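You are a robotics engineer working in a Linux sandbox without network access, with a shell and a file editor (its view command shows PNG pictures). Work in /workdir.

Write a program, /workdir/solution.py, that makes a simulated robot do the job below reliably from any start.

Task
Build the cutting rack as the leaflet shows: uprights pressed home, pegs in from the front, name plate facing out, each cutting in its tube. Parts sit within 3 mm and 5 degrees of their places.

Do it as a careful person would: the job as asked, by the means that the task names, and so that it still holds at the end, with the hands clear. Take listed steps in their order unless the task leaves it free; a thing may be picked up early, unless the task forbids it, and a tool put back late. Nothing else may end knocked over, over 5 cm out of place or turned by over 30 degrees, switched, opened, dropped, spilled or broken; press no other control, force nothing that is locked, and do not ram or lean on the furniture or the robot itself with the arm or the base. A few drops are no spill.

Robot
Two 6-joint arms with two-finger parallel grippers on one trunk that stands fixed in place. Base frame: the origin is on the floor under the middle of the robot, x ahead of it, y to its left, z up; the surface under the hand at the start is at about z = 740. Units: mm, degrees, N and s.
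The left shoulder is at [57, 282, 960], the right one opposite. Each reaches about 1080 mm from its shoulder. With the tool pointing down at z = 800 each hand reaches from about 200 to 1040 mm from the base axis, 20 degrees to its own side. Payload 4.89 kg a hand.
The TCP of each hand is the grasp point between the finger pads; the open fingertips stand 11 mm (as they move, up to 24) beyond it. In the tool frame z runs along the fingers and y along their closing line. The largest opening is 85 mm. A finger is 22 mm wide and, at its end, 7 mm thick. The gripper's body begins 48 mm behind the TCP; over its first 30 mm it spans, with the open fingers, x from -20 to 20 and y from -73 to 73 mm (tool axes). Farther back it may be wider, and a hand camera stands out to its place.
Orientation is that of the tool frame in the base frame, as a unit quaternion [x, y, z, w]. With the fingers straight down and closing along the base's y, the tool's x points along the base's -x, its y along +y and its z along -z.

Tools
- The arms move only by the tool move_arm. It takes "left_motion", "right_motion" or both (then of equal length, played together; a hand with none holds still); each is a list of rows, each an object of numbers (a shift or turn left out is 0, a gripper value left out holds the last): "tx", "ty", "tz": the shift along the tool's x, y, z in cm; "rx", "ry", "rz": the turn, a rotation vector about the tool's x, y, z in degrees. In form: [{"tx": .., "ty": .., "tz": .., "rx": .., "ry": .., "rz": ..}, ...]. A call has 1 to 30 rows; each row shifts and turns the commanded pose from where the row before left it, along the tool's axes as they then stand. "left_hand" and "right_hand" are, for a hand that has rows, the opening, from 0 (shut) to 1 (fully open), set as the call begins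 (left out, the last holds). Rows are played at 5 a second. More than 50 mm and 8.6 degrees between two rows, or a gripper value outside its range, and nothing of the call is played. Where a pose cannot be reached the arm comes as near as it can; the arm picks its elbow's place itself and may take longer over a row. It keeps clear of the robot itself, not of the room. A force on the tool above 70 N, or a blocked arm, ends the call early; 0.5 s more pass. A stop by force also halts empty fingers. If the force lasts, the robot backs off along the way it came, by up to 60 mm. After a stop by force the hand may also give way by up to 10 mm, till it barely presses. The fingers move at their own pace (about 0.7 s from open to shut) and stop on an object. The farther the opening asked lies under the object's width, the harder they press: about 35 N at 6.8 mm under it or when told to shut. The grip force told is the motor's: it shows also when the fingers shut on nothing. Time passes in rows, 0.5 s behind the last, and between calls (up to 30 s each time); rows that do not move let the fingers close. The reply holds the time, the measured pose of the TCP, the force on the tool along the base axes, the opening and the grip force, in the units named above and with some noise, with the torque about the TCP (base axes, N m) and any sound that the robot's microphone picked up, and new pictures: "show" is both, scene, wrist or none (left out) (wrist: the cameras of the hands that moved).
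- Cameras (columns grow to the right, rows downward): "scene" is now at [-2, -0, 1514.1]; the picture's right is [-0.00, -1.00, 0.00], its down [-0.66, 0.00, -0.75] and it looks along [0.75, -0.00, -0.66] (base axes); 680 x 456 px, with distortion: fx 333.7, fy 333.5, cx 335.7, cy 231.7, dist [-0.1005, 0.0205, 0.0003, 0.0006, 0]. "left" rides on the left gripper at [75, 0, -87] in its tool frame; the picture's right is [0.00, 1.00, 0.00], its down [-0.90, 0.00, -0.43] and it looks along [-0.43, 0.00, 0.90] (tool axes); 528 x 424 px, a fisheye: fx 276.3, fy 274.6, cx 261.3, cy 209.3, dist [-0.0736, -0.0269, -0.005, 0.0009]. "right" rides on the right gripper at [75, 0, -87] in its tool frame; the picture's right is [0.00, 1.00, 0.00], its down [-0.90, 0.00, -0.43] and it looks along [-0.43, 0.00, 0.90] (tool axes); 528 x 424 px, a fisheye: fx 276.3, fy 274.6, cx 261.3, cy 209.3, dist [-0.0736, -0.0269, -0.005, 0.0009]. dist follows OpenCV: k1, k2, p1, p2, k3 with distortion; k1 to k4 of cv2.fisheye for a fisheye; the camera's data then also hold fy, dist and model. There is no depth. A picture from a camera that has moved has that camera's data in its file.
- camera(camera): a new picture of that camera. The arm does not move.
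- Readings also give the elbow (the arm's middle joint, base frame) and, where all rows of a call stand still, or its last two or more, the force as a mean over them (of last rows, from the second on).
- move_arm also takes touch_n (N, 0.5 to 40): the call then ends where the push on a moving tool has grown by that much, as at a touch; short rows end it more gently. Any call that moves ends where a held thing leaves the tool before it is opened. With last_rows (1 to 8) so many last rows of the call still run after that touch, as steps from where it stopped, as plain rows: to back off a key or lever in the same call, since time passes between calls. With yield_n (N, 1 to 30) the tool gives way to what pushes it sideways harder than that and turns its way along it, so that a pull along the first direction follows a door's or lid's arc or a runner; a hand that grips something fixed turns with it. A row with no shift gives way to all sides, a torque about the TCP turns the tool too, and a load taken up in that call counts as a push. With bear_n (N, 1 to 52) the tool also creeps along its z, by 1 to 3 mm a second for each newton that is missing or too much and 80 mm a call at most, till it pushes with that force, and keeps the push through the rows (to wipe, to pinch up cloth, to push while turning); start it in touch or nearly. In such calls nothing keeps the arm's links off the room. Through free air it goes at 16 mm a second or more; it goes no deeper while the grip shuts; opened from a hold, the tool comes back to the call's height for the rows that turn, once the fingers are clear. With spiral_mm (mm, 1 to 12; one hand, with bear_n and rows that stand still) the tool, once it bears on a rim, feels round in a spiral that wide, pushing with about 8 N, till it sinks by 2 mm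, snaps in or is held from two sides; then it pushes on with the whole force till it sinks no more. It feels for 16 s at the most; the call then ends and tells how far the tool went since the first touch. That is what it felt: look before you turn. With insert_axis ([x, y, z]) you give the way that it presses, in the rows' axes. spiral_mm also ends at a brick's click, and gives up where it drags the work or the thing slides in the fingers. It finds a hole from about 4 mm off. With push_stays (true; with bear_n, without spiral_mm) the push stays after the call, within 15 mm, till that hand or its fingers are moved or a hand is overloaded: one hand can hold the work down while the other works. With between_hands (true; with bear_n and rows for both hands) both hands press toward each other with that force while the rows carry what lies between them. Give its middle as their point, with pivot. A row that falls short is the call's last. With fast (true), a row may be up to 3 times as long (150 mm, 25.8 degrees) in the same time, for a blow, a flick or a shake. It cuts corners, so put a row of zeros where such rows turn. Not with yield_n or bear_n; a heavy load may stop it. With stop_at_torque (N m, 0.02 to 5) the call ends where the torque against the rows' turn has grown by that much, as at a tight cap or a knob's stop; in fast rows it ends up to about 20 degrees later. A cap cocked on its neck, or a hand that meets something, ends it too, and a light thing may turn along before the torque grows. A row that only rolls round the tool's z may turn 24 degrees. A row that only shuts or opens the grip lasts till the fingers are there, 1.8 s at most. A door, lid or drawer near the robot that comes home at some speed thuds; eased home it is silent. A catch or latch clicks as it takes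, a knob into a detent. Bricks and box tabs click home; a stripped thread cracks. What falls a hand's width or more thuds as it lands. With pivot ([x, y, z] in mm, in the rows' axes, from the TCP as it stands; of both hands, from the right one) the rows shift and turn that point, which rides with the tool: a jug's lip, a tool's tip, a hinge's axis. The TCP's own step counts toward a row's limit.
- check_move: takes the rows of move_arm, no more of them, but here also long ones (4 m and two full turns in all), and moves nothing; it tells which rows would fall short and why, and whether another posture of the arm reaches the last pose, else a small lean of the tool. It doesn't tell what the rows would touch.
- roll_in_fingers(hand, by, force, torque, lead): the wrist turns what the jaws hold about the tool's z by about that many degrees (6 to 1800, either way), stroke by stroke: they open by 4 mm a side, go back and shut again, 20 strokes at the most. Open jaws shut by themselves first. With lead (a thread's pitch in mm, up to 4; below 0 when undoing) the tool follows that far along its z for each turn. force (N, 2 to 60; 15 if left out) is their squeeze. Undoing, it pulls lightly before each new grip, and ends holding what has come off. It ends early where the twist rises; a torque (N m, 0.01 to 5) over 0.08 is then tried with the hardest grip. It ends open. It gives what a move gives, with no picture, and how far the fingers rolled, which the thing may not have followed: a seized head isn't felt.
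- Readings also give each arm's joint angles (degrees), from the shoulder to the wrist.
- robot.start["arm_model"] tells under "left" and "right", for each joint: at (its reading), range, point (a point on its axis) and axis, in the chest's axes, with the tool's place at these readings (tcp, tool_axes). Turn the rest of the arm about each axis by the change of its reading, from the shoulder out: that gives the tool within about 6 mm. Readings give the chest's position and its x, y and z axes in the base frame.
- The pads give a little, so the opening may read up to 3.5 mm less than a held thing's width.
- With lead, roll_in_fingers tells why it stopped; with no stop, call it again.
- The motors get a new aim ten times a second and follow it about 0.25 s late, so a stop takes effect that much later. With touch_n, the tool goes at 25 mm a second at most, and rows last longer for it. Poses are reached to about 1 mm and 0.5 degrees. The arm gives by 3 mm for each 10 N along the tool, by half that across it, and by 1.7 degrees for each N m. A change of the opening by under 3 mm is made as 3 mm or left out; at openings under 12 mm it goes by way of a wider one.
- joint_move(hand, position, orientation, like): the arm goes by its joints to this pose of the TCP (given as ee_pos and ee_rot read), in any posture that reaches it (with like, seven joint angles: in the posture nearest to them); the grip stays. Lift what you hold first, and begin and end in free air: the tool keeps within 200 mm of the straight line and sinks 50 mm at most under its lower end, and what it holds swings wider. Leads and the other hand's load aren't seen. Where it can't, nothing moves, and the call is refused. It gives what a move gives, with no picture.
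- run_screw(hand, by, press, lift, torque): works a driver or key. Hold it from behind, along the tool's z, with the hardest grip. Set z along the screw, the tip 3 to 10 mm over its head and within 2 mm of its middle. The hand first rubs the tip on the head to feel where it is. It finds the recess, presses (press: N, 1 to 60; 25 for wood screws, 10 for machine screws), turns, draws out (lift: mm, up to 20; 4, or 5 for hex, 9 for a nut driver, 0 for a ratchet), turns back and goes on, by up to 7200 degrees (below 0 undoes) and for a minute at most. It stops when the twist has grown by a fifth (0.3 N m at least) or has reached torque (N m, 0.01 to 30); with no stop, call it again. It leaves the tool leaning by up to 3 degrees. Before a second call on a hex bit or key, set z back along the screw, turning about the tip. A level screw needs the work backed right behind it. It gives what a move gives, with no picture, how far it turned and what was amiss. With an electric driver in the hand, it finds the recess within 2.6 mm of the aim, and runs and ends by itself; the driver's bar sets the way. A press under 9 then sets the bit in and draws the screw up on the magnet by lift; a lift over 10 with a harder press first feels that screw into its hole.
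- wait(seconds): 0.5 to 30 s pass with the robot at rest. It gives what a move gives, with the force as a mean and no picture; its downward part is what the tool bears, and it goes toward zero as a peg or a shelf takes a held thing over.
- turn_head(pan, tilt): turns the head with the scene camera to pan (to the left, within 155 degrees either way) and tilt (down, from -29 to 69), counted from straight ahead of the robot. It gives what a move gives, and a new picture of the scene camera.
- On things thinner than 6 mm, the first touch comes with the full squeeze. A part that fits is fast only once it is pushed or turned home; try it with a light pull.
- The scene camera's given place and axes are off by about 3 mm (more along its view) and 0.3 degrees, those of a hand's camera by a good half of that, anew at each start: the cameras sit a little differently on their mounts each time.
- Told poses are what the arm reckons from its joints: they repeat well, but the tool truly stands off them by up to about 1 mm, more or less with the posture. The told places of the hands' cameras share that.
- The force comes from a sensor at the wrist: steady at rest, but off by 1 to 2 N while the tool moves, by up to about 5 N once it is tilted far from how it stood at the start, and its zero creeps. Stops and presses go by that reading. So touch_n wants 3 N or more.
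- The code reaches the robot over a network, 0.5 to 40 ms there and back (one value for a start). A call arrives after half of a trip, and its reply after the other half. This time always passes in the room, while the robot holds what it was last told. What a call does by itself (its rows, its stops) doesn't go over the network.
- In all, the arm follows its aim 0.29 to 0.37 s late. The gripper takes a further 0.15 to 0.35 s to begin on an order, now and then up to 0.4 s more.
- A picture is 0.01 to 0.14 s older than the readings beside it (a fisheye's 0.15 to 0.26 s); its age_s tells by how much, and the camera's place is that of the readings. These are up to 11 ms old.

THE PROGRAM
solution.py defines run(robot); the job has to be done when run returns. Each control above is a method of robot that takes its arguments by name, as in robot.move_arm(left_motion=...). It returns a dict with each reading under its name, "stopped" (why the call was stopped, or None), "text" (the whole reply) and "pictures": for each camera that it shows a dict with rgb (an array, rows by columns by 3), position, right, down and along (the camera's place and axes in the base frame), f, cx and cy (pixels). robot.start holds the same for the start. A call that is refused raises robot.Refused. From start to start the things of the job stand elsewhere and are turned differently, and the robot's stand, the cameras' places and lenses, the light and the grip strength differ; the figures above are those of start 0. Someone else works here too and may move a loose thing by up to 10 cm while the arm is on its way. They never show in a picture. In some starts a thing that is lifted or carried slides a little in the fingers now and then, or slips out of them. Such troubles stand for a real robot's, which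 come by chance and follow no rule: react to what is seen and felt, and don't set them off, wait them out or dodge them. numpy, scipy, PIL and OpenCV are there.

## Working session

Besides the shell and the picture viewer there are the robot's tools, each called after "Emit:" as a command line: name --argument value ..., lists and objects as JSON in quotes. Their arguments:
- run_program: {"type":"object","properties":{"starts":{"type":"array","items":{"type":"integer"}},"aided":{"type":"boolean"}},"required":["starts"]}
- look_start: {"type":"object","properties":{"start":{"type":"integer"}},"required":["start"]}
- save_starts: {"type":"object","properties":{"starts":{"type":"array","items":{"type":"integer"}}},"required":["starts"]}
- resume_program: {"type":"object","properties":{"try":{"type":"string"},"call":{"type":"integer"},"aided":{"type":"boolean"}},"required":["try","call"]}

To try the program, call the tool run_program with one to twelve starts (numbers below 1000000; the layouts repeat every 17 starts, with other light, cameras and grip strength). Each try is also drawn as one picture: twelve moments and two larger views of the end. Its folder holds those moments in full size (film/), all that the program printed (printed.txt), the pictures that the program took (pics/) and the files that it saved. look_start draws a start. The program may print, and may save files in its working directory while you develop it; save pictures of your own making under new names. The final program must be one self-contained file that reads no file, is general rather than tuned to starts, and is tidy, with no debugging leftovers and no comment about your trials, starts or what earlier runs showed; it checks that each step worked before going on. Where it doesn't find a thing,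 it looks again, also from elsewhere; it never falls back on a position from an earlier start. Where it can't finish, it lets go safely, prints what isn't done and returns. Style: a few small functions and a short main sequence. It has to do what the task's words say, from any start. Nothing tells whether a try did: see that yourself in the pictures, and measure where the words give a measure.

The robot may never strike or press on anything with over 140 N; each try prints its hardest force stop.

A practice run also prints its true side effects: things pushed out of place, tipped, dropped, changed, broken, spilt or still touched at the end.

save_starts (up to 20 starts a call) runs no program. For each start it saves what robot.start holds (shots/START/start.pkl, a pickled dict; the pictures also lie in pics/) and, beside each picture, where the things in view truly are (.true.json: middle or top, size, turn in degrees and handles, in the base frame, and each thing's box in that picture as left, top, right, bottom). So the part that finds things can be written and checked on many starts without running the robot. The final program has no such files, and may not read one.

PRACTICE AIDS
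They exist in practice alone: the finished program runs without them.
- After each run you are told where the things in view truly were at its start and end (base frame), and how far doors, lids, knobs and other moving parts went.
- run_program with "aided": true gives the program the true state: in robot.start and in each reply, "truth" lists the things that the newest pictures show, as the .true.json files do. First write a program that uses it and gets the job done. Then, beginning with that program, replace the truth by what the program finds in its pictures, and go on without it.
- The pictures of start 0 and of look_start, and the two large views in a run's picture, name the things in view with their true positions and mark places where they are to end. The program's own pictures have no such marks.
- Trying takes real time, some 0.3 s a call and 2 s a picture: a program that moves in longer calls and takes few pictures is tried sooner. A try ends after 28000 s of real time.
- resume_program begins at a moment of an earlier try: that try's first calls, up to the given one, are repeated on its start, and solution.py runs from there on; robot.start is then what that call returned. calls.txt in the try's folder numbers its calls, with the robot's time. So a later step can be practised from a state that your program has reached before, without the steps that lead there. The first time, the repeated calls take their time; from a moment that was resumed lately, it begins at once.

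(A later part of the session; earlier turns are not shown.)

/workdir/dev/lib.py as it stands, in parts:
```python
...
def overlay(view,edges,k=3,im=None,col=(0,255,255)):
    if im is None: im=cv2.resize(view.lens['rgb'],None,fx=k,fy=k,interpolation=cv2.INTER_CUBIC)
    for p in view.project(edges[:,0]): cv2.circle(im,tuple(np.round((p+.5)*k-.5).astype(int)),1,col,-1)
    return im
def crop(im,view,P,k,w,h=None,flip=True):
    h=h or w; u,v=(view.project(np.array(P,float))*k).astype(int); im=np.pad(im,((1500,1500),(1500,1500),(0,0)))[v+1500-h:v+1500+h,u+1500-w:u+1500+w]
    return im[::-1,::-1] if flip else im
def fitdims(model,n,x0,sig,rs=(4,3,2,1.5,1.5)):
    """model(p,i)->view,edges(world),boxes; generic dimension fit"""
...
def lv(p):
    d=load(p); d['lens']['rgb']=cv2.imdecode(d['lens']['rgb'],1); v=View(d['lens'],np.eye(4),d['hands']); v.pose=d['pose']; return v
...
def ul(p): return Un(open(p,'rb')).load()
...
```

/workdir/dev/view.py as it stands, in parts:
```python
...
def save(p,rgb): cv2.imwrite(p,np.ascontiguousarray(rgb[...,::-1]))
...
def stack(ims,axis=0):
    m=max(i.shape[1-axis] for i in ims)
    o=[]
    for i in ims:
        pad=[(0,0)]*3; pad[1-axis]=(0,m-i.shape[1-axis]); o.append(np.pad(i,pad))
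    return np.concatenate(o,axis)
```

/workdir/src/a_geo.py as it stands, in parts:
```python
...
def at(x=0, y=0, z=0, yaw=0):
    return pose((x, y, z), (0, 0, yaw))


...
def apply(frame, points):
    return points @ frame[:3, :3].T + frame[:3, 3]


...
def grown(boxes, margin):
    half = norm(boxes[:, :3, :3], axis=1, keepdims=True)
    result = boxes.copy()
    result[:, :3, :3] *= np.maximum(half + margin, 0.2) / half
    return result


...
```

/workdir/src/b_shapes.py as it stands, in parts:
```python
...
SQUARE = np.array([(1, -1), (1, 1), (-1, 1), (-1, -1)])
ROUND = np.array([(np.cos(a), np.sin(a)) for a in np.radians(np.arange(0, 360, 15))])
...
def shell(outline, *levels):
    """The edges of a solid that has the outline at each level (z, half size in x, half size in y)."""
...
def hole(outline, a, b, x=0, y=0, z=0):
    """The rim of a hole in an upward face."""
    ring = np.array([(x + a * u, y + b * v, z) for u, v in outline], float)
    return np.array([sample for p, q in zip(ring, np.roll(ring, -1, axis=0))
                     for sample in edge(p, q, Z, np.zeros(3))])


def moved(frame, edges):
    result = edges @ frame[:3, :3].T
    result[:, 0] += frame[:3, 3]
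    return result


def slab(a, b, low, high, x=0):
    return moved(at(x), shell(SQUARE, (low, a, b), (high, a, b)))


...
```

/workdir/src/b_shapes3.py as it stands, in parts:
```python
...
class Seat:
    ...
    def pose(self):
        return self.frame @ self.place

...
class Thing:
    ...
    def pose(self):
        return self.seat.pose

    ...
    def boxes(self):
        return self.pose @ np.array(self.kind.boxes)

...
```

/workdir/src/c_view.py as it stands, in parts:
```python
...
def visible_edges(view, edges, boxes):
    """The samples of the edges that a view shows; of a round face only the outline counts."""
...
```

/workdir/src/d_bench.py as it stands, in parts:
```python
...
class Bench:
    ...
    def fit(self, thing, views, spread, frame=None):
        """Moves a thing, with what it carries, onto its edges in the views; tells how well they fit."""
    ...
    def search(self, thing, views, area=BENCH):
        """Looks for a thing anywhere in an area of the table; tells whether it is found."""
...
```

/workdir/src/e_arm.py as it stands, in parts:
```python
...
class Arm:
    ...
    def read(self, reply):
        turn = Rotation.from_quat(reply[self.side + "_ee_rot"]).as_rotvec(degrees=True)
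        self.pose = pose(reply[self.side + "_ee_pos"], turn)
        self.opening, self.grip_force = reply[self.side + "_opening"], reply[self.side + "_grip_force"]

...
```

View /workdir/tmp/a.png

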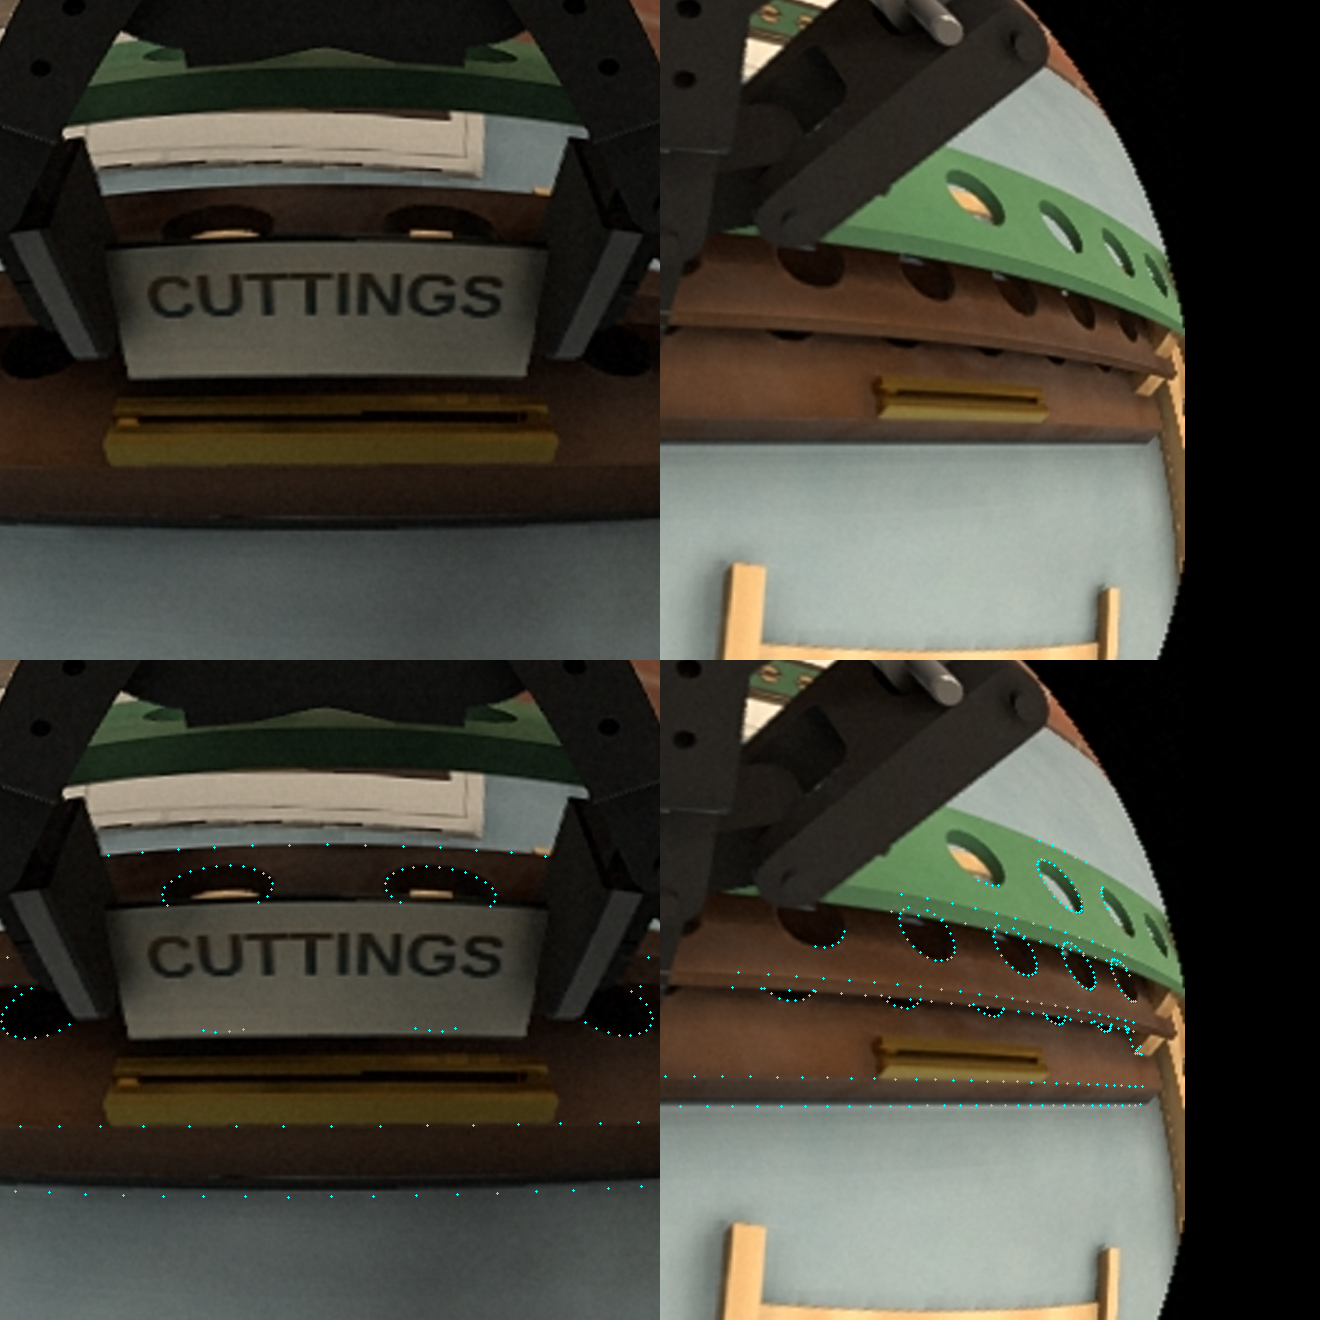

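```bash
cd /workdir/dev && export OMP_NUM_THREADS=1 OPENBLAS_NUM_THREADS=1 && grep -h HELD ../runs/018*/log.txt | awk '{n=NF; if (($(n-1))^2>0.8 || ($(n-4))^2>1.2 || ($(n-6))^2>1.2) print}' | cut -c1-120; grep -c HELD ../runs/018*/log.txt; grep -H "touch_n=\(12\|5\) .*stopped" ../runs/018*/log.txt | cut -c9-130 | grep -v " 0.0 stopped"; cat > t6.py <<'E'
from lib import *
run='/workdir/runs/018_start4'
ims=[]
for i in (79,80,70):
    b,t,ids,spread,frame=ul(f'{run}/f{i}.pkl'); v=lv(f'{run}/v{ids[0]}.pkl')
    k=4; raw=cv2.resize(v.lens['rgb'],None,fx=k,fy=k,interpolation=cv2.INTER_CUBIC)
    E=np.concatenate([hole(ROUND,12.5,12.5,z=z) for z in (120,10)]); E=moved(t.pose,E)
    P=apply(t.pose,np.array([0,0,70.]))
    ims.append(stack([crop(raw,v,P,k,170,260),crop(overlay(v,E,k,raw.copy()),v,P,k,170,260)],0))
save('/workdir/tmp/a.png',stack(ims,1))
E
python3 t6.py
```

```text
[211|375]   fit55 v211 peg HELD sup 0.86 d -1.5 0.5 -0.0 / -0.05 0.85 -0.02
[89|164]   fit21 v89 upright HELD sup 0.75 d 1.7 -0.1 2.9 / -0.08 -0.77 0.00
[121|212]   fit29 v121 dark rail HELD sup 0.85 d -1.3 -0.1 0.7 / -0.04 0.35 0.02
[119|214]   fit28 v119 dark rail HELD sup 0.91 d 1.1 0.5 -0.4 / -0.07 -0.40 0.06
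[189|323]   fit51 v189 peg HELD sup 0.77 d -0.5 -0.1 0.0 / 0.01 1.00 0.02
[122|227]   fit29 v122 dark rail HELD sup 0.85 d 0.1 0.2 3.7 / -0.06 3.49 -0.03
[167|300]   fit43 v167 peg HELD sup 0.67 d 0.7 0.1 1.2 / -0.01 1.76 -0.02
../runs/018_start1/log.txt:42
../runs/018_start2/log.txt:10
../runs/018_start3/log.txt:10
../runs/018_start4/log.txt:18
../runs/018_start5/log.txt:38
../runs/018_start6/log.txt:14
018_start4/log.txt:[238|408]   l move touch_n=12 err [-0.2 -0.2 44.6] 0.2deg F [0.1, -0.7, -0.9] 24.9 stopped in row 27 
018_start4/log.txt:[261|442]   l move touch_n=12 err [ 0.7 -0.1 90. ] 0.1deg F [-0.6, 0.5, 0.6] 24.9 stopped in row 9 (
018_start4/log.txt:[262|444]   l move touch_n=12 err [ 0.6  0.1 89.7] 0.0deg F [-0.2, 0.0, 0.6] 24.9 stopped in row 5 (
018_start6/log.txt:[215|382]   r move touch_n=12 err [-0.  -0.3  8.2] 0.0deg F [0.4, -0.7, 1.3] 80.0 stopped in row 7 (
018_start6/log.txt:[216|384]   r move touch_n=12 err [-0.1 -0.3  8.2] 0.2deg F [0.2, -0.8, 1.2] 80.0 stopped in row 4 (
```

View /workdir/tmp/a.png

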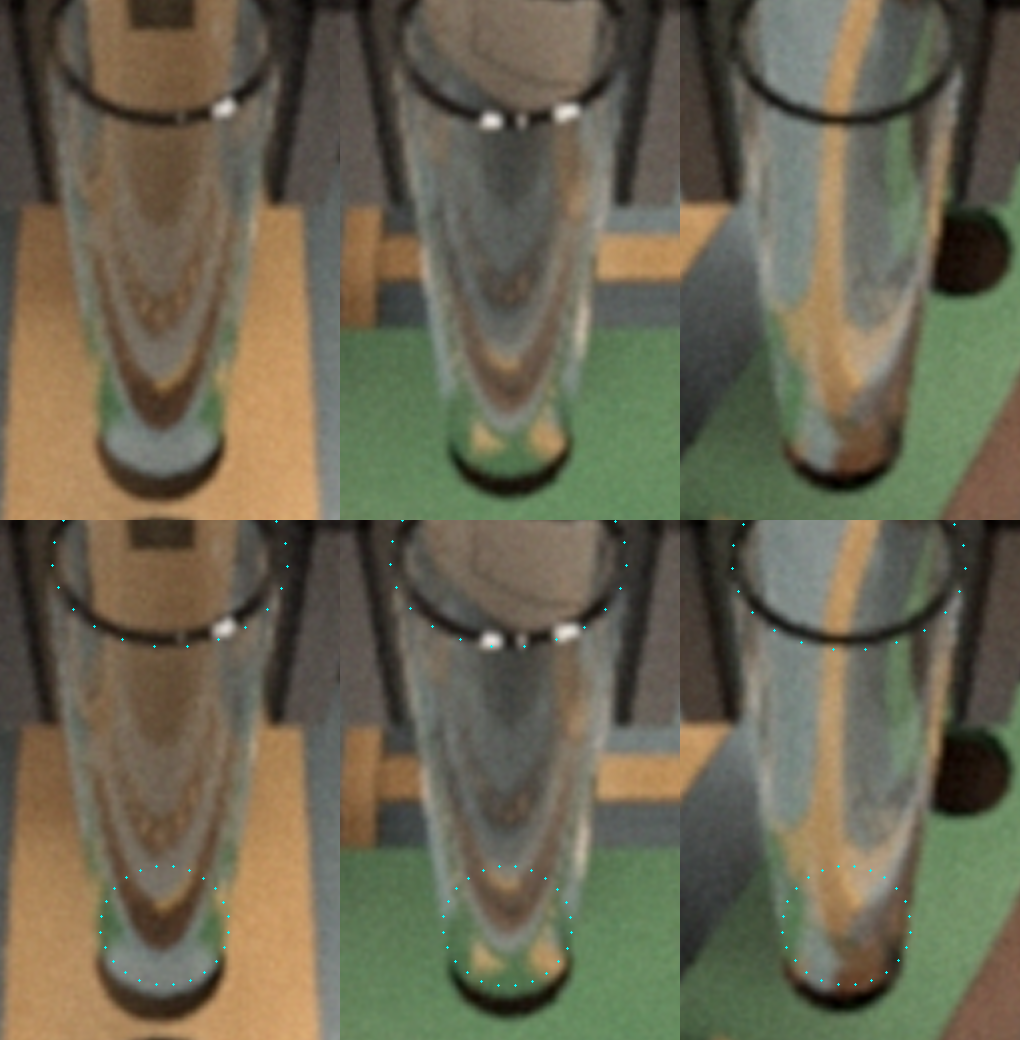

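```bash
cd /workdir/dev && export OMP_NUM_THREADS=1 OPENBLAS_NUM_THREADS=1 && cat > t6.py <<'E'
from lib import *
import re
ims=[]
for s in (1,4,5):
  run=f'/workdir/runs/018_start{s}'
  for i in re.findall(r'fit(\d+) v\d+ tube HELD',open(run+'/log.txt').read()):
    b,t,ids,spread,frame=ul(f'{run}/f{i}.pkl'); v=lv(f'{run}/v{ids[0]}.pkl'); b.fit(t,[v],spread,frame)
    k=4; raw=cv2.resize(v.lens['rgb'],None,fx=k,fy=k,interpolation=cv2.INTER_CUBIC)
    E=moved(t.pose,hole(ROUND,12.5,12.5,z=0))
    P=apply(t.pose,np.array([0,0,0.]))
    ims.append(crop(overlay(v,E,k,raw.copy()),v,P,k,85,85))
ims+=[ims[0]*0]*(-len(ims)%7)
save('/workdir/tmp/a.png',stack([stack(ims[i:i+7],1) for i in range(0,len(ims),7)],0))
E
python3 t6.py
```

```text
(no output)
```

View /workdir/tmp/a.png

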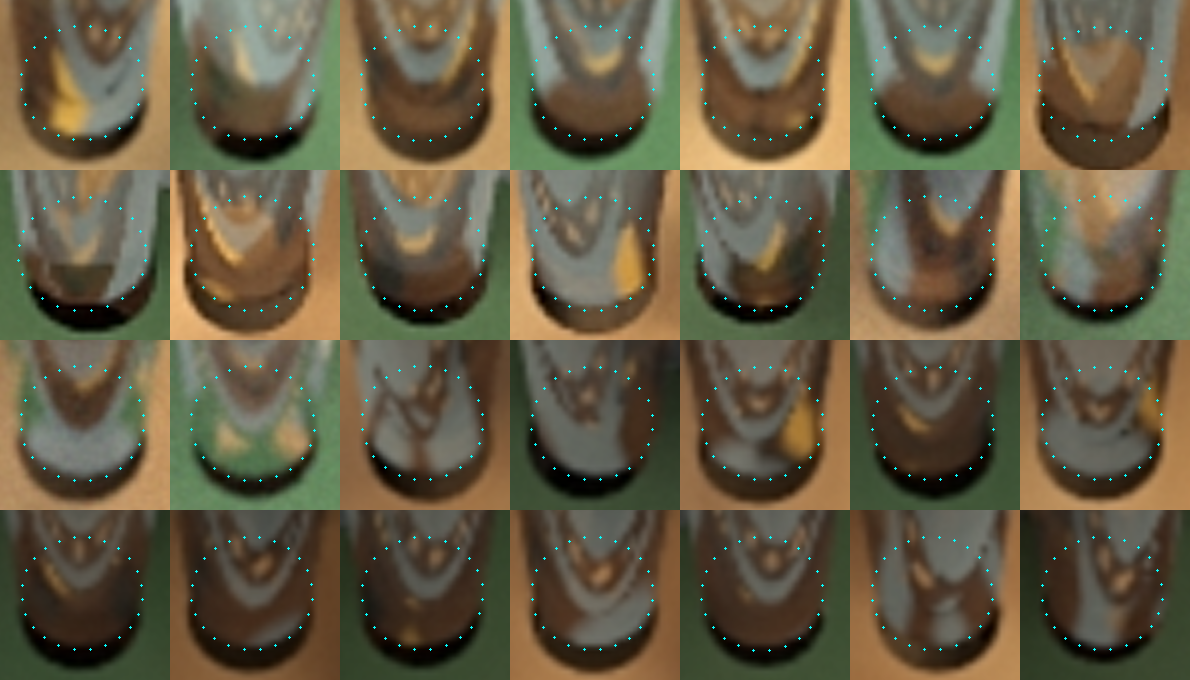

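```bash
cd /workdir && cat > solution.py <<'E'
import numpy as np
def run(robot):
    def p(n,r): print(n,r['clock'],r['left_ee_pos'],r['left_ee_rot'],r['left_ft_force'],r['left_torque'],r['stopped'],[l for l in r['text'].split('\n') if 'touch' in l or 'sank' in l or 'felt' in l][:2])
    p('s',robot.start)
    r=robot.move_arm(left_motion=[{'tz':0.1}]*12,touch_n=4); p('touch',r)
    r=robot.move_arm(left_motion=[{}]*6,bear_n=8,push_stays=True); p('bear',r)
    r=robot.move_arm(left_motion=[{'tz':-0.2}]*2); p('up',r)
    r=robot.move_arm(left_motion=[{}]*5,bear_n=8,spiral_mm=4); p('spiral',r); print(r['text'][:500])
    r=robot.move_arm(left_motion=[{}]*5,bear_n=8,spiral_mm=4); p('spiral',r)
    r=robot.move_arm(left_motion=[{}]*5,bear_n=8,spiral_mm=4); p('spiral',r)
    r=robot.wait(seconds=1); p('w',r)
E
```

```text
(no output)
```

Emit:
resume_program --try "018_start4" --call 260

```text
start 4: the program ran to its end; ended at 480 s after 7 calls; force stops 0; side effects: rack tube is still touched; picture: runs/019_start4/film.png
truly, at the start (base frame, mm): rack base middle [779.0, 85.0, 756.0], turned -90.0 degrees; locking peg middle [617.0, 441.0, 749.0], turned -91.0 degrees; locking peg middle [606.0, 504.0, 749.0], turned -37.0 degrees; dark rail middle [655.0, 90.0, 756.0], turned -91.0 degrees; green rail middle [882.0, 108.0, 756.0], turned -90.0 degrees; rooting tube middle [629.0, 357.0, 808.0], turned -88.0 degrees; pothos cutting middle [715.0, -334.0, 812.0], turned -58.0 degrees; rooting tube middle [684.0, 359.0, 808.0], turned -88.0 degrees; inch plant cutting middle [832.0, 533.0, 812.0], turned -70.0 degrees; rooting tube middle [739.0, 361.0, 808.0], turned -88.0 degrees; coleus cutting middle [719.0, 493.0, 812.0], turned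 -70.0 degrees; rooting tube middle [620.0, -164.0, 808.0], turned -91.0 degrees; pothos cutting middle [816.0, -270.0, 812.0], turned -58.0 degrees; rooting tube middle [675.0, -165.0, 808.0], turned -91.0 degrees; inch plant cutting middle [775.0, 513.0, 812.0], turned -70.0 degrees; rooting tube middle [730.0, -166.0, 808.0], turned -91.0 degrees
truly, at the end (base frame, mm): rack base middle [779.0, 85.0, 756.0], turned -90.0 degrees; locking peg middle [782.0, 261.0, 851.0], turned -90.0 degrees; locking peg middle [782.0, -89.0, 851.0], turned -90.0 degrees; dark rail middle [784.0, 85.0, 793.0], turned -90.0 degrees; green rail middle [784.0, 86.0, 838.0], turned -90.0 degrees; rooting tube middle [629.0, 357.0, 808.0], turned -88.0 degrees; pothos cutting middle [715.0, -334.0, 812.0], turned -58.0 degrees; rooting tube middle [785.0, 164.0, 807.0], turned -85.0 degrees; inch plant cutting middle [832.0, 533.0, 812.0], turned -70.0 degrees; rooting tube middle [784.0, 215.0, 807.0], turned -90.0 degrees; coleus cutting middle [719.0, 493.0, 812.0], turned -70.0 degrees; rooting tube middle [620.0, -164.0, 808.0], turned -91.0 degrees; pothos cutting middle [816.0, -270.0, 812.0], turned -58.0 degrees; rooting tube middle [675.0, -165.0, 808.0], turned -91.0 degrees; inch plant cutting middle [775.0, 513.0, 812.0], turned -70.0 degrees; rooting tube middle [730.0, -166.0, 808.0], turned -91.0 degrees
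s 439.7 [784.6, 161.3, 968.9] [0.002, 1.0, 0.002, -0.002] [0.0, -0.1, -0.3] [0.0, -0.02, 0.03] None []
touch 442.8 [785.1, 161.4, 958.4] [0.002, 1.0, 0.002, -0.002] [-0.5, 0.3, 2.9] [0.01, -0.02, 0.02] None []
bear 444.7 [785.2, 161.5, 958.4] [0.002, 1.0, 0.001, -0.002] [-0.7, 0.5, 7.9] [0.02, 0.05, 0.01] None []
up 445.8 [784.2, 161.5, 958.4] [0.002, 1.0, 0.002, -0.002] [0.3, -0.3, 0.1] [0.01, -0.03, 0.02] None []
spiral 458.5 [784.2, 162.2, 880.1] [0.002, 1.0, 0.002, -0.002] [-0.7, 0.5, 2.2] [-0.03, -0.07, 0.02] None []
clock: 458.5
left_ee_pos: [784.2, 162.2, 880.1]
left_ee_rot: [0.002, 1.0, 0.002, -0.002]
left_ft_force: [-0.7, 0.5, 2.2]
left_mean force: [-0.42, 0.29, 1.05]
left_torque: [-0.03, -0.07, 0.02]
left_opening: 24.9
left_grip_force: 24.1
left_joint angles: [9.6, 43.7, 0.0, 67.9, 111.4, 90.1, 9.4]
left_elbow: [348.0, 364.1, 1267.1]
right_ee_pos: [477.8, -518.5, 1079.9]
right_ee_rot: [0.002, 1.0, 0.0, 0.0]
right_ft_force: [0.7, -0.4, 0.2]
right_mean force: [0.58, -0.35, 0.12]
right_torque: [0.05, 0.12,
spiral 461.2 [784.8, 162.3, 869.0] [0.002, 1.0, 0.002, 0.001] [-0.3, 0.3, 0.3] [-0.01, -0.07, 0.03] stopped in row 5 (left hand): it sank and bears again, or is held from two sides; the commanded pose is now the measured one ['the left tool went since the first touch: [0.6, 0.1, -11.0]', 'stopped in row 5 (left hand): it sank and bears again, or is held from two sides; the commanded pose is now the measured one']
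spiral 478.5 [785.8, 164.8, 867.8] [-0.001, 1.0, -0.006, 0.002] [-4.1, -6.9, 7.7] [-0.14, 0.06, 0.05] None ['the left tool went since the first touch: [0.8, 2.8, -1.4]']
w 480.0 [785.9, 164.8, 867.8] [-0.001, 1.0, -0.006, 0.002] [-4.4, -6.9, 8.1] [-0.14, 0.0, 0.05] None []
```

```bash
cd /workdir && grep -H -B12 "fit21 v89 upright HELD" runs/018*/log.txt | grep "PICK\|HELD" | cut -c9-170; grep -B12 -A12 "fit29 v122 dark" runs/018_start6/log.txt | grep "PICK\|HELD\|touch_n=12\|dark" | cut -c1-170; python3 - <<'E'
import re,glob,collections
D=collections.defaultdict(list)
for f in sorted(glob.glob('/workdir/runs/018*/log.txt')):
    st=''
    for l in open(f):
        if ' PICK ' in l: st='pick'
        if ' PLACE ' in l: st='place'
        m=re.search(r'fit\d+ v\d+ (.*?) sup ([\d.]+)',l)
        if m: D[(m[1],st)].append(float(m[2]))
for k,v in sorted(D.items()): print(k,len(v),sorted(v)[:5],'med',sorted(v)[len(v)//2])
E
```

```text
_start1/log.txt-[76|143] PICK upright  [ 848.  -221.1  770. ] right cost 0.4 w 26 o 40 at [-0.  0. 91.] z [0.0, -0.0, -1.0] yaw -5 spare 92
_start1/log.txt:[89|166]   fit21 v89 upright HELD sup 0.91 d -0.2 0.7 -0.4 / -0.03 0.07 0.01
_start2/log.txt-[76|141] PICK upright  [ 900.5 -275.9  770. ] right cost 0.7 w 26 o 40 at [-0.  0. 91.] z [0.0, -0.0, -1.0] yaw -2 spare 52
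_start2/log.txt:[89|164]   fit21 v89 upright HELD sup 0.75 d 1.7 -0.1 2.9 / -0.08 -0.77 0.00
_start3/log.txt-[76|139] PICK upright  [ 801.2 -251.7  770. ] right cost 0.3 w 26 o 40 at [-0.  0. 91.] z [0.0, 0.0, -1.0] yaw 4 spare 144
_start3/log.txt:[89|164]   fit21 v89 upright HELD sup 0.90 d -0.1 0.0 -0.0 / 0.26 0.16 -0.00
_start4/log.txt-[76|140] PICK upright  [ 805.8 -168.4  770. ] right cost 0.4 w 26 o 40 at [-0.  0. 91.] z [0.0, -0.0, -1.0] yaw -1 spare 118
_start4/log.txt:[89|163]   fit21 v89 upright HELD sup 0.94 d -0.4 -0.5 0.4 / 0.00 0.29 -0.01
_start5/log.txt-[76|143] PICK upright  [ 801.  -106.3  770. ] right cost 0.5 w 26 o 40 at [-0.  0. 91.] z [0.0, 0.0, -1.0] yaw 4 spare 100
_start5/log.txt:[89|165]   fit21 v89 upright HELD sup 0.84 d -0.7 0.3 0.2 / -0.27 0.38 0.03
_start6/log.txt-[76|147] PICK upright  [ 915.2 -164.7  770. ] right cost 1.3 w 26 o 40 at [-1.   0.  90.9] z [0.17, -0.0, -0.98] yaw -0 spare 56
_start6/log.txt:[89|171]   fit21 v89 upright HELD sup 0.90 d -0.4 0.1 -0.3 / 0.43 -0.02 -0.05
[106|199] === STEP 2 dark rail (resume call 106) real 231
[106|199] PICK dark rail  [738.6 101.8 752. ] left cost 1.7 w 52 o 66 at [-0.  26.  16.8] z [-0.0, -0.0, -1.0] yaw -99 spare 175
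[111|212]   fit26 v111 dark rail sup 0.94 d 0.3 0.4 0.0 / 0.00 0.00 -0.09  at 738.9 102.2 -9.53
[115|218]   fit27 v115 dark rail sup 0.99 d 0.2 -0.3 0.0 / 0.00 0.00 0.02  at 739.1 101.9 -9.51
[119|224]   fit28 v119 dark rail HELD sup 1.00 d -0.3 0.4 -0.1 / -0.03 0.05 0.00
[119|224] PLACE dark rail [880.2  95.5 788.7]
[122|227]   fit29 v122 dark rail HELD sup 0.85 d 0.1 0.2 3.7 / -0.06 3.49 -0.03
[126|239]   l move touch_n=12 err [0.4 0.1 1.4] 0.2deg F [-1.7, -3.4, 4.5] 52.1 
[130|244]   fit32 v130 dark rail sup 0.95 d 0.1 0.1 0.2 / 0.21 -0.04 -0.09
[130|244] PICK green rail  [991.3  91.1 752. ] left cost 10.8 w 52 o 66 at [-2.  80.2 16.4] z [0.16, -0.17, -0.97] yaw -91 spare 2
('base', '') 48 [0.31, 0.35, 0.43, 0.51, 0.56] med 0.84
('base', 'pick') 2 [0.71, 0.73] med 0.73
('base', 'place') 126 [0.61, 0.63, 0.63, 0.63, 0.63] med 0.78
('cutting', 'pick') 26 [0.42, 0.44, 0.47, 0.5, 0.54] med 0.64
('cutting', 'place') 13 [0.53, 0.53, 0.53, 0.58, 0.58] med 0.64
('cutting HELD', 'pick') 13 [0.72, 0.74, 0.75, 0.75, 0.78] med 0.81
('cutting HELD', 'place') 13 [0.54, 0.62, 0.66, 0.7, 0.71] med 0.72
('cutting block', 'pick') 24 [0.7, 0.72, 0.75, 0.76, 0.77] med 0.84
('dark rail', 'pick') 12 [0.87, 0.89, 0.91, 0.92, 0.92] med 0.94
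('dark rail', 'place') 6 [0.88, 0.88, 0.93, 0.93, 0.95] med 0.93
('dark rail HELD', 'pick') 6 [0.89, 0.91, 0.93, 0.94, 0.97] med 0.94
('dark rail HELD', 'place') 6 [0.79, 0.83, 0.85, 0.85, 0.85] med 0.85
('green rail', 'pick') 12 [0.81, 0.87, 0.92, 0.95, 0.95] med 0.98
('green rail', 'place') 20 [0.64, 0.74, 0.78, 0.79, 0.82] med 0.84
('green rail HELD', 'pick') 6 [0.93, 0.97, 0.97, 0.98, 0.98] med 0.98
('green rail HELD', 'place') 6 [0.92, 0.94, 0.97, 0.98, 0.99] med 0.98
('name plate', 'pick') 8 [0.72, 0.75, 0.78, 0.95, 0.97] med 0.97
('name plate', 'place') 3 [0.93, 1.0, 1.0] med 1.0
('name plate HELD', 'pick') 4 [0.94, 0.98, 0.98, 1.0] med 0.98
('name plate HELD', 'place') 4 [0.9, 0.94, 1.0, 1.0] med 1.0
('peg', 'pick') 26 [0.12, 0.64, 0.67, 0.69, 0.69] med 0.8
('peg', 'place') 11 [0.44, 0.56, 0.56, 0.6, 0.68] med 0.71
('peg HELD', 'pick') 11 [0.62, 0.74, 0.78, 0.79, 0.8] med 0.81
('peg HELD', 'place') 11 [0.65, 0.67, 0.74, 0.77, 0.77] med 0.8
('plate stand', 'pick') 8 [0.68, 0.68, 0.81, 0.83, 0.84] med 0.84
('tube', 'pick') 28 [0.85, 0.92, 0.94, 0.94, 0.94] med 0.98
('tube', 'place') 26 [0.88, 0.9, 0.92, 0.93, 0.95] med 1.0
('tube HELD', 'pick') 14 [0.89, 0.91, 0.92, 0.93, 0.94] med 0.96
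('tube HELD', 'place') 14 [0.89, 0.9, 0.92, 0.93, 0.94] med 1.0
('tube holder', 'pick') 52 [0.85, 0.87, 0.87, 0.87, 0.89] med 0.96
('upright', 'pick') 24 [0.78, 0.78, 0.8, 0.81, 0.85] med 0.88
('upright', 'place') 21 [0.0, 0.62, 0.62, 0.66, 0.72] med 0.84
('upright HELD', 'pick') 12 [0.74, 0.75, 0.84, 0.84, 0.87] med 0.88
('upright HELD', 'place') 12 [0.89, 0.89, 0.92, 0.93, 0.94] med 0.94
```

```bash
cd /workdir/dev && export OMP_NUM_THREADS=1 OPENBLAS_NUM_THREADS=1 && cat > t7.py <<'E'
from lib import *
import re
cases=[]
for s in range(1,7):
  run=f'/workdir/runs/018_start{s}'; L=open(run+'/log.txt').read()
  for blk in L.split('PICK peg')[1:]:
    ids=re.findall(r'fit(\d+) v\d+ peg sup ([\d.]+)',blk.split('PLACE')[0])
    if len(ids)==2:
        vs=[]
        for i,_ in ids:
            b,t,vi,spread,frame=ul(f'{run}/f{i}.pkl'); v=lv(f'{run}/v{vi[0]}.pkl'); vs.append(v)
        b.fit(t,[v],spread,frame); cases.append((t.pose,vs,b.boxes()))
print(len(cases))
def shape(p):
    x0,x1,hy,hz,sy,sz,t0,t1,ty,z0=p[:10]
    return np.concatenate([slab((x1-x0)/2,hy,z0,hz,x=(x0+x1)/2), moved(pose((0,0,(sz+z0)/2),(0,90,0)),shell(SQUARE,(0,(sz-z0)/2,sy),(t0,(sz-z0)/2,sy),(t1,ty,ty)))])
P0=[-18,0,10,18,6,12,26.5,30,4,0]
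for c in (0,1):
  def model(p,i):
    T,vs,B=cases[i]; q=p[10+3*i:13+3*i]
    return vs[1],moved(T@at(q[0],q[1],0,q[2]),shape(p)),B
  x=fitdims(model,len(cases),P0+[0]*3*len(cases),[1,.02,1,1,1,1,1,1,1,.5]+[1,1,1]*len(cases),rs=(2.5,2,1.5,1.5)); print(x[:10]); print(x[10:].reshape(-1,3).T)
  break
ims=[]
for i in (0,3,6,8):
    v,E,B=model(x,i); k=5; raw=cv2.resize(v.lens['rgb'],None,fx=k,fy=k,interpolation=cv2.INTER_CUBIC); raw=(255*(raw/255.)**.6).astype(np.uint8)
    E=visible_edges(v,E,grown(B,-1.5)); ims.append(crop(overlay(v,E,k,raw),v,E[:,0].mean(0),k,150,250))
save('/workdir/tmp/a.png',stack(ims,1))
E
python3 t7.py
```

```text
13
support 0.75 773
[-17.94  -0.     9.76  17.38   5.98  11.86  27.2   29.94   3.43   0.15]
[[ 0.09  0.65  0.47 -0.17 -0.01 -0.28 -0.24 -0.28 -0.27 -0.28 -0.32 -0.08 -0.11]
 [-0.07 -0.03  0.11  0.01  0.05  0.04 -0.02  0.02  0.06 -0.03  0.05 -0.11 -0.14]
 [ 0.35  0.13 -0.36  0.03  0.01 -0.04 -0.05 -0.03 -0.1   0.11 -0.1   0.31  0.17]]
```

View /workdir/tmp/a.png

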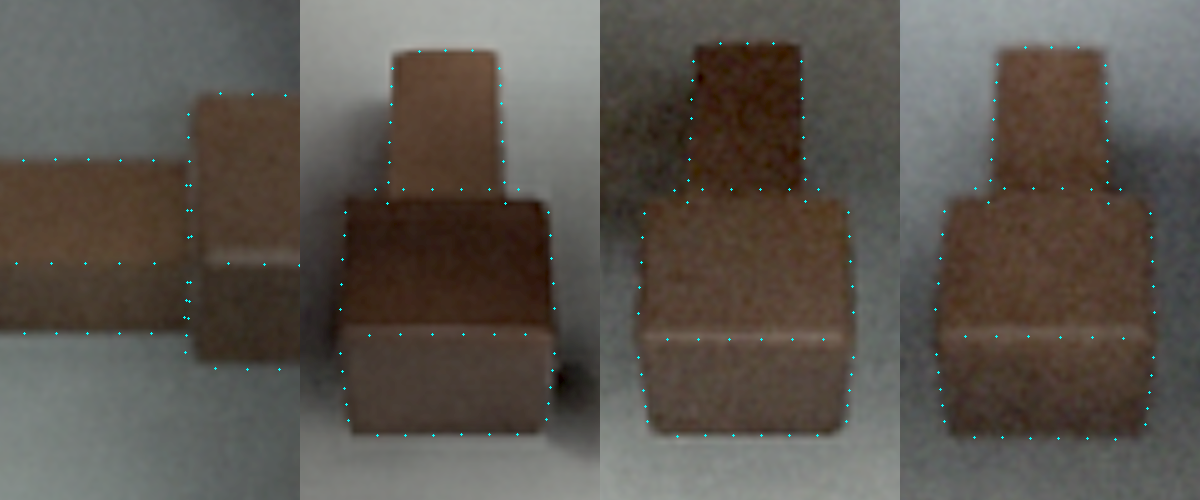

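```bash
cd /workdir/dev && export OMP_NUM_THREADS=1 OPENBLAS_NUM_THREADS=1 && sed -i 's/^P0=.*/P0=[-17.8,-0.8,9.7,17.6,6,11.9,27,30,3.8,0.2]/; s/\[1,.02,1,1,1,1,1,1,1,.5\]/[1,1,1,.3,1,.3,1,.05,1,.3]/' t7.py && python3 t7.py
```

```text
13
support 0.8 770
[-17.85  -0.8    9.78  17.26   5.96  12.    27.24  30.     3.45   0.32]
[[ 0.06  0.48  1.13 -0.39 -0.02  0.34 -0.42 -0.47 -0.45 -0.45 -0.46 -0.3  -0.33]
 [-0.07 -0.04  0.11 -0.03 -0.04  0.03 -0.04 -0.06  0.03 -0.02  0.04 -0.13 -0.14]
 [ 0.76  0.14 -0.37  0.13  0.   -0.19 -0.03  0.14 -0.01  0.09 -0.05  0.31  0.14]]
```

View /workdir/tmp/a.png

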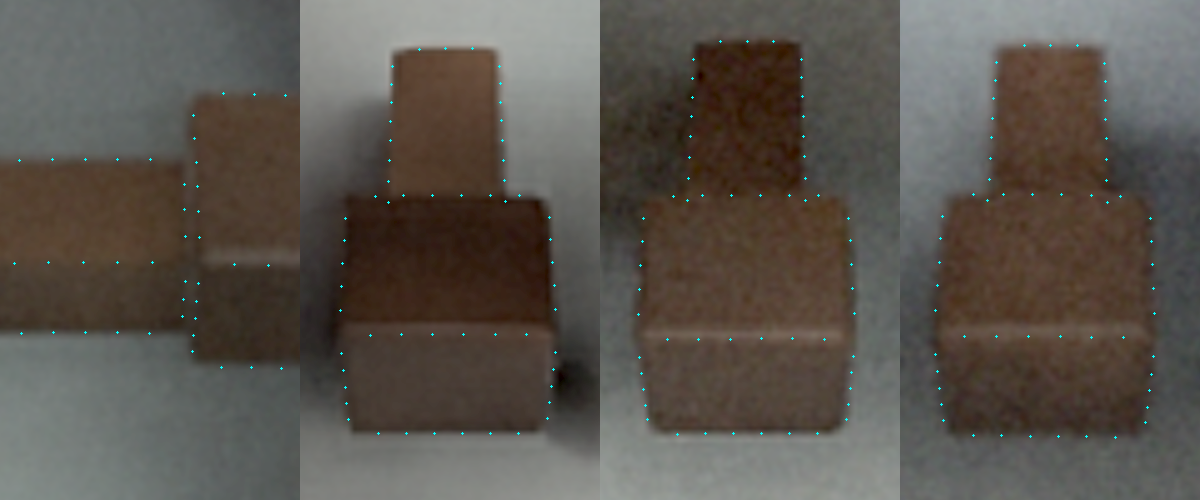

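```bash
cd /workdir && cat > solution.py <<'E'
import numpy as np
from scipy.spatial.transform import Rotation
def run(robot):
    def p(n,r): print(n,r['clock'],r['right_ee_pos'],r['right_ft_force'],r['right_torque'],r['right_opening'],(r['stopped'] or '')[:80],[l for l in r['text'].split('\n') if 'first touch' in l][:2])
    p('s',robot.start)
    R=Rotation.from_quat(robot.start['right_ee_rot']).as_matrix(); ax=(R.T@[0,0,-1]).tolist()
    r=robot.move_arm(right_motion=[{}]*5,bear_n=8,spiral_mm=3,insert_axis=ax,show='wrist'); p('spiral',r)
    r=robot.wait(seconds=1); p('w',r)
E
```

```text
(no output)
```

Emit:
resume_program --try "018_start6" --call 216

```text
start 6: the program ran to its end; ended at 390 s after 2 calls; force stops 0; side effects: rack plate is still touched; picture: runs/020_start6/film.png
truly, at the start (base frame, mm): rack base middle [875.0, 95.0, 756.0], turned -91.0 degrees; locking peg middle [697.0, 421.0, 749.0], turned -114.0 degrees; locking peg middle [745.0, 538.0, 749.0], turned -99.0 degrees; dark rail middle [739.0, 102.0, 756.0], turned -100.0 degrees; green rail middle [991.0, 91.0, 756.0], turned -89.0 degrees; rooting tube middle [798.0, 380.0, 808.0], turned -93.0 degrees; pothos cutting middle [794.0, -255.0, 812.0], turned -102.0 degrees; rooting tube middle [853.0, 377.0, 808.0], turned -93.0 degrees; inch plant cutting middle [984.0, 476.0, 812.0], turned -111.0 degrees; rooting tube middle [908.0, 375.0, 808.0], turned -93.0 degrees; coleus cutting middle [872.0, 520.0, 812.0], turned -111.0 degrees; rooting tube middle [730.0, -165.0, 808.0], turned -90.0 degrees; pothos cutting middle [911.0, -281.0, 812.0], turned -102.0 degrees; rooting tube middle [785.0, -165.0, 808.0], turned -90.0 degrees; inch plant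 cutting middle [928.0, 498.0, 812.0], turned -111.0 degrees; rooting tube middle [840.0, -165.0, 808.0], turned -90.0 degrees
truly, at the end (base frame, mm): rack base middle [882.0, 96.0, 756.0], turned -93.0 degrees; locking peg middle [714.0, 225.0, 747.0], turned -59.0 degrees; locking peg middle [877.0, -79.0, 851.0], turned -93.0 degrees; dark rail middle [888.0, 96.0, 793.0], turned -93.0 degrees; green rail middle [887.0, 96.0, 838.0], turned -93.0 degrees; rooting tube middle [798.0, 380.0, 808.0], turned -93.0 degrees; pothos cutting middle [794.0, -255.0, 812.0], turned -102.0 degrees; rooting tube middle [853.0, 377.0, 808.0], turned -93.0 degrees; inch plant cutting middle [984.0, 476.0, 812.0], turned -111.0 degrees; rooting tube middle [908.0, 375.0, 808.0], turned -93.0 degrees; coleus cutting middle [872.0, 520.0, 812.0], turned -111.0 degrees; rooting tube middle [730.0, -165.0, 808.0], turned -90.0 degrees; pothos cutting middle [911.0, -281.0, 812.0], turned -102.0 degrees; rooting tube middle [785.0, -165.0, 808.0], turned -90.0 degrees; inch plant cutting middle [928.0, 498.0, 812.0], turned -111.0 degrees; rooting tube middle [840.0, -165.0, 808.0], turned -90.0 degrees
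s 384.2 [844.1, 98.2, 798.5] [0.2, -0.8, 1.2] [0.13, -0.04, 0.05] 80.0 stopped in row 4 (right hand): the force on the tool changed by as much as was a []
spiral 388.2 [845.5, 98.6, 790.4] [-0.3, -1.7, 0.5] [0.23, -0.12, 0.06] 80.0 stopped in row 5 (right hand): it sank and bears again, or is held from two side ['the right tool went since the first touch: [1.4, 0.2, -8.1]']
w 389.8 [845.7, 98.8, 790.4] [-0.4, -1.3, -0.3] [0.17, -0.1, 0.06] 80.0  []
```

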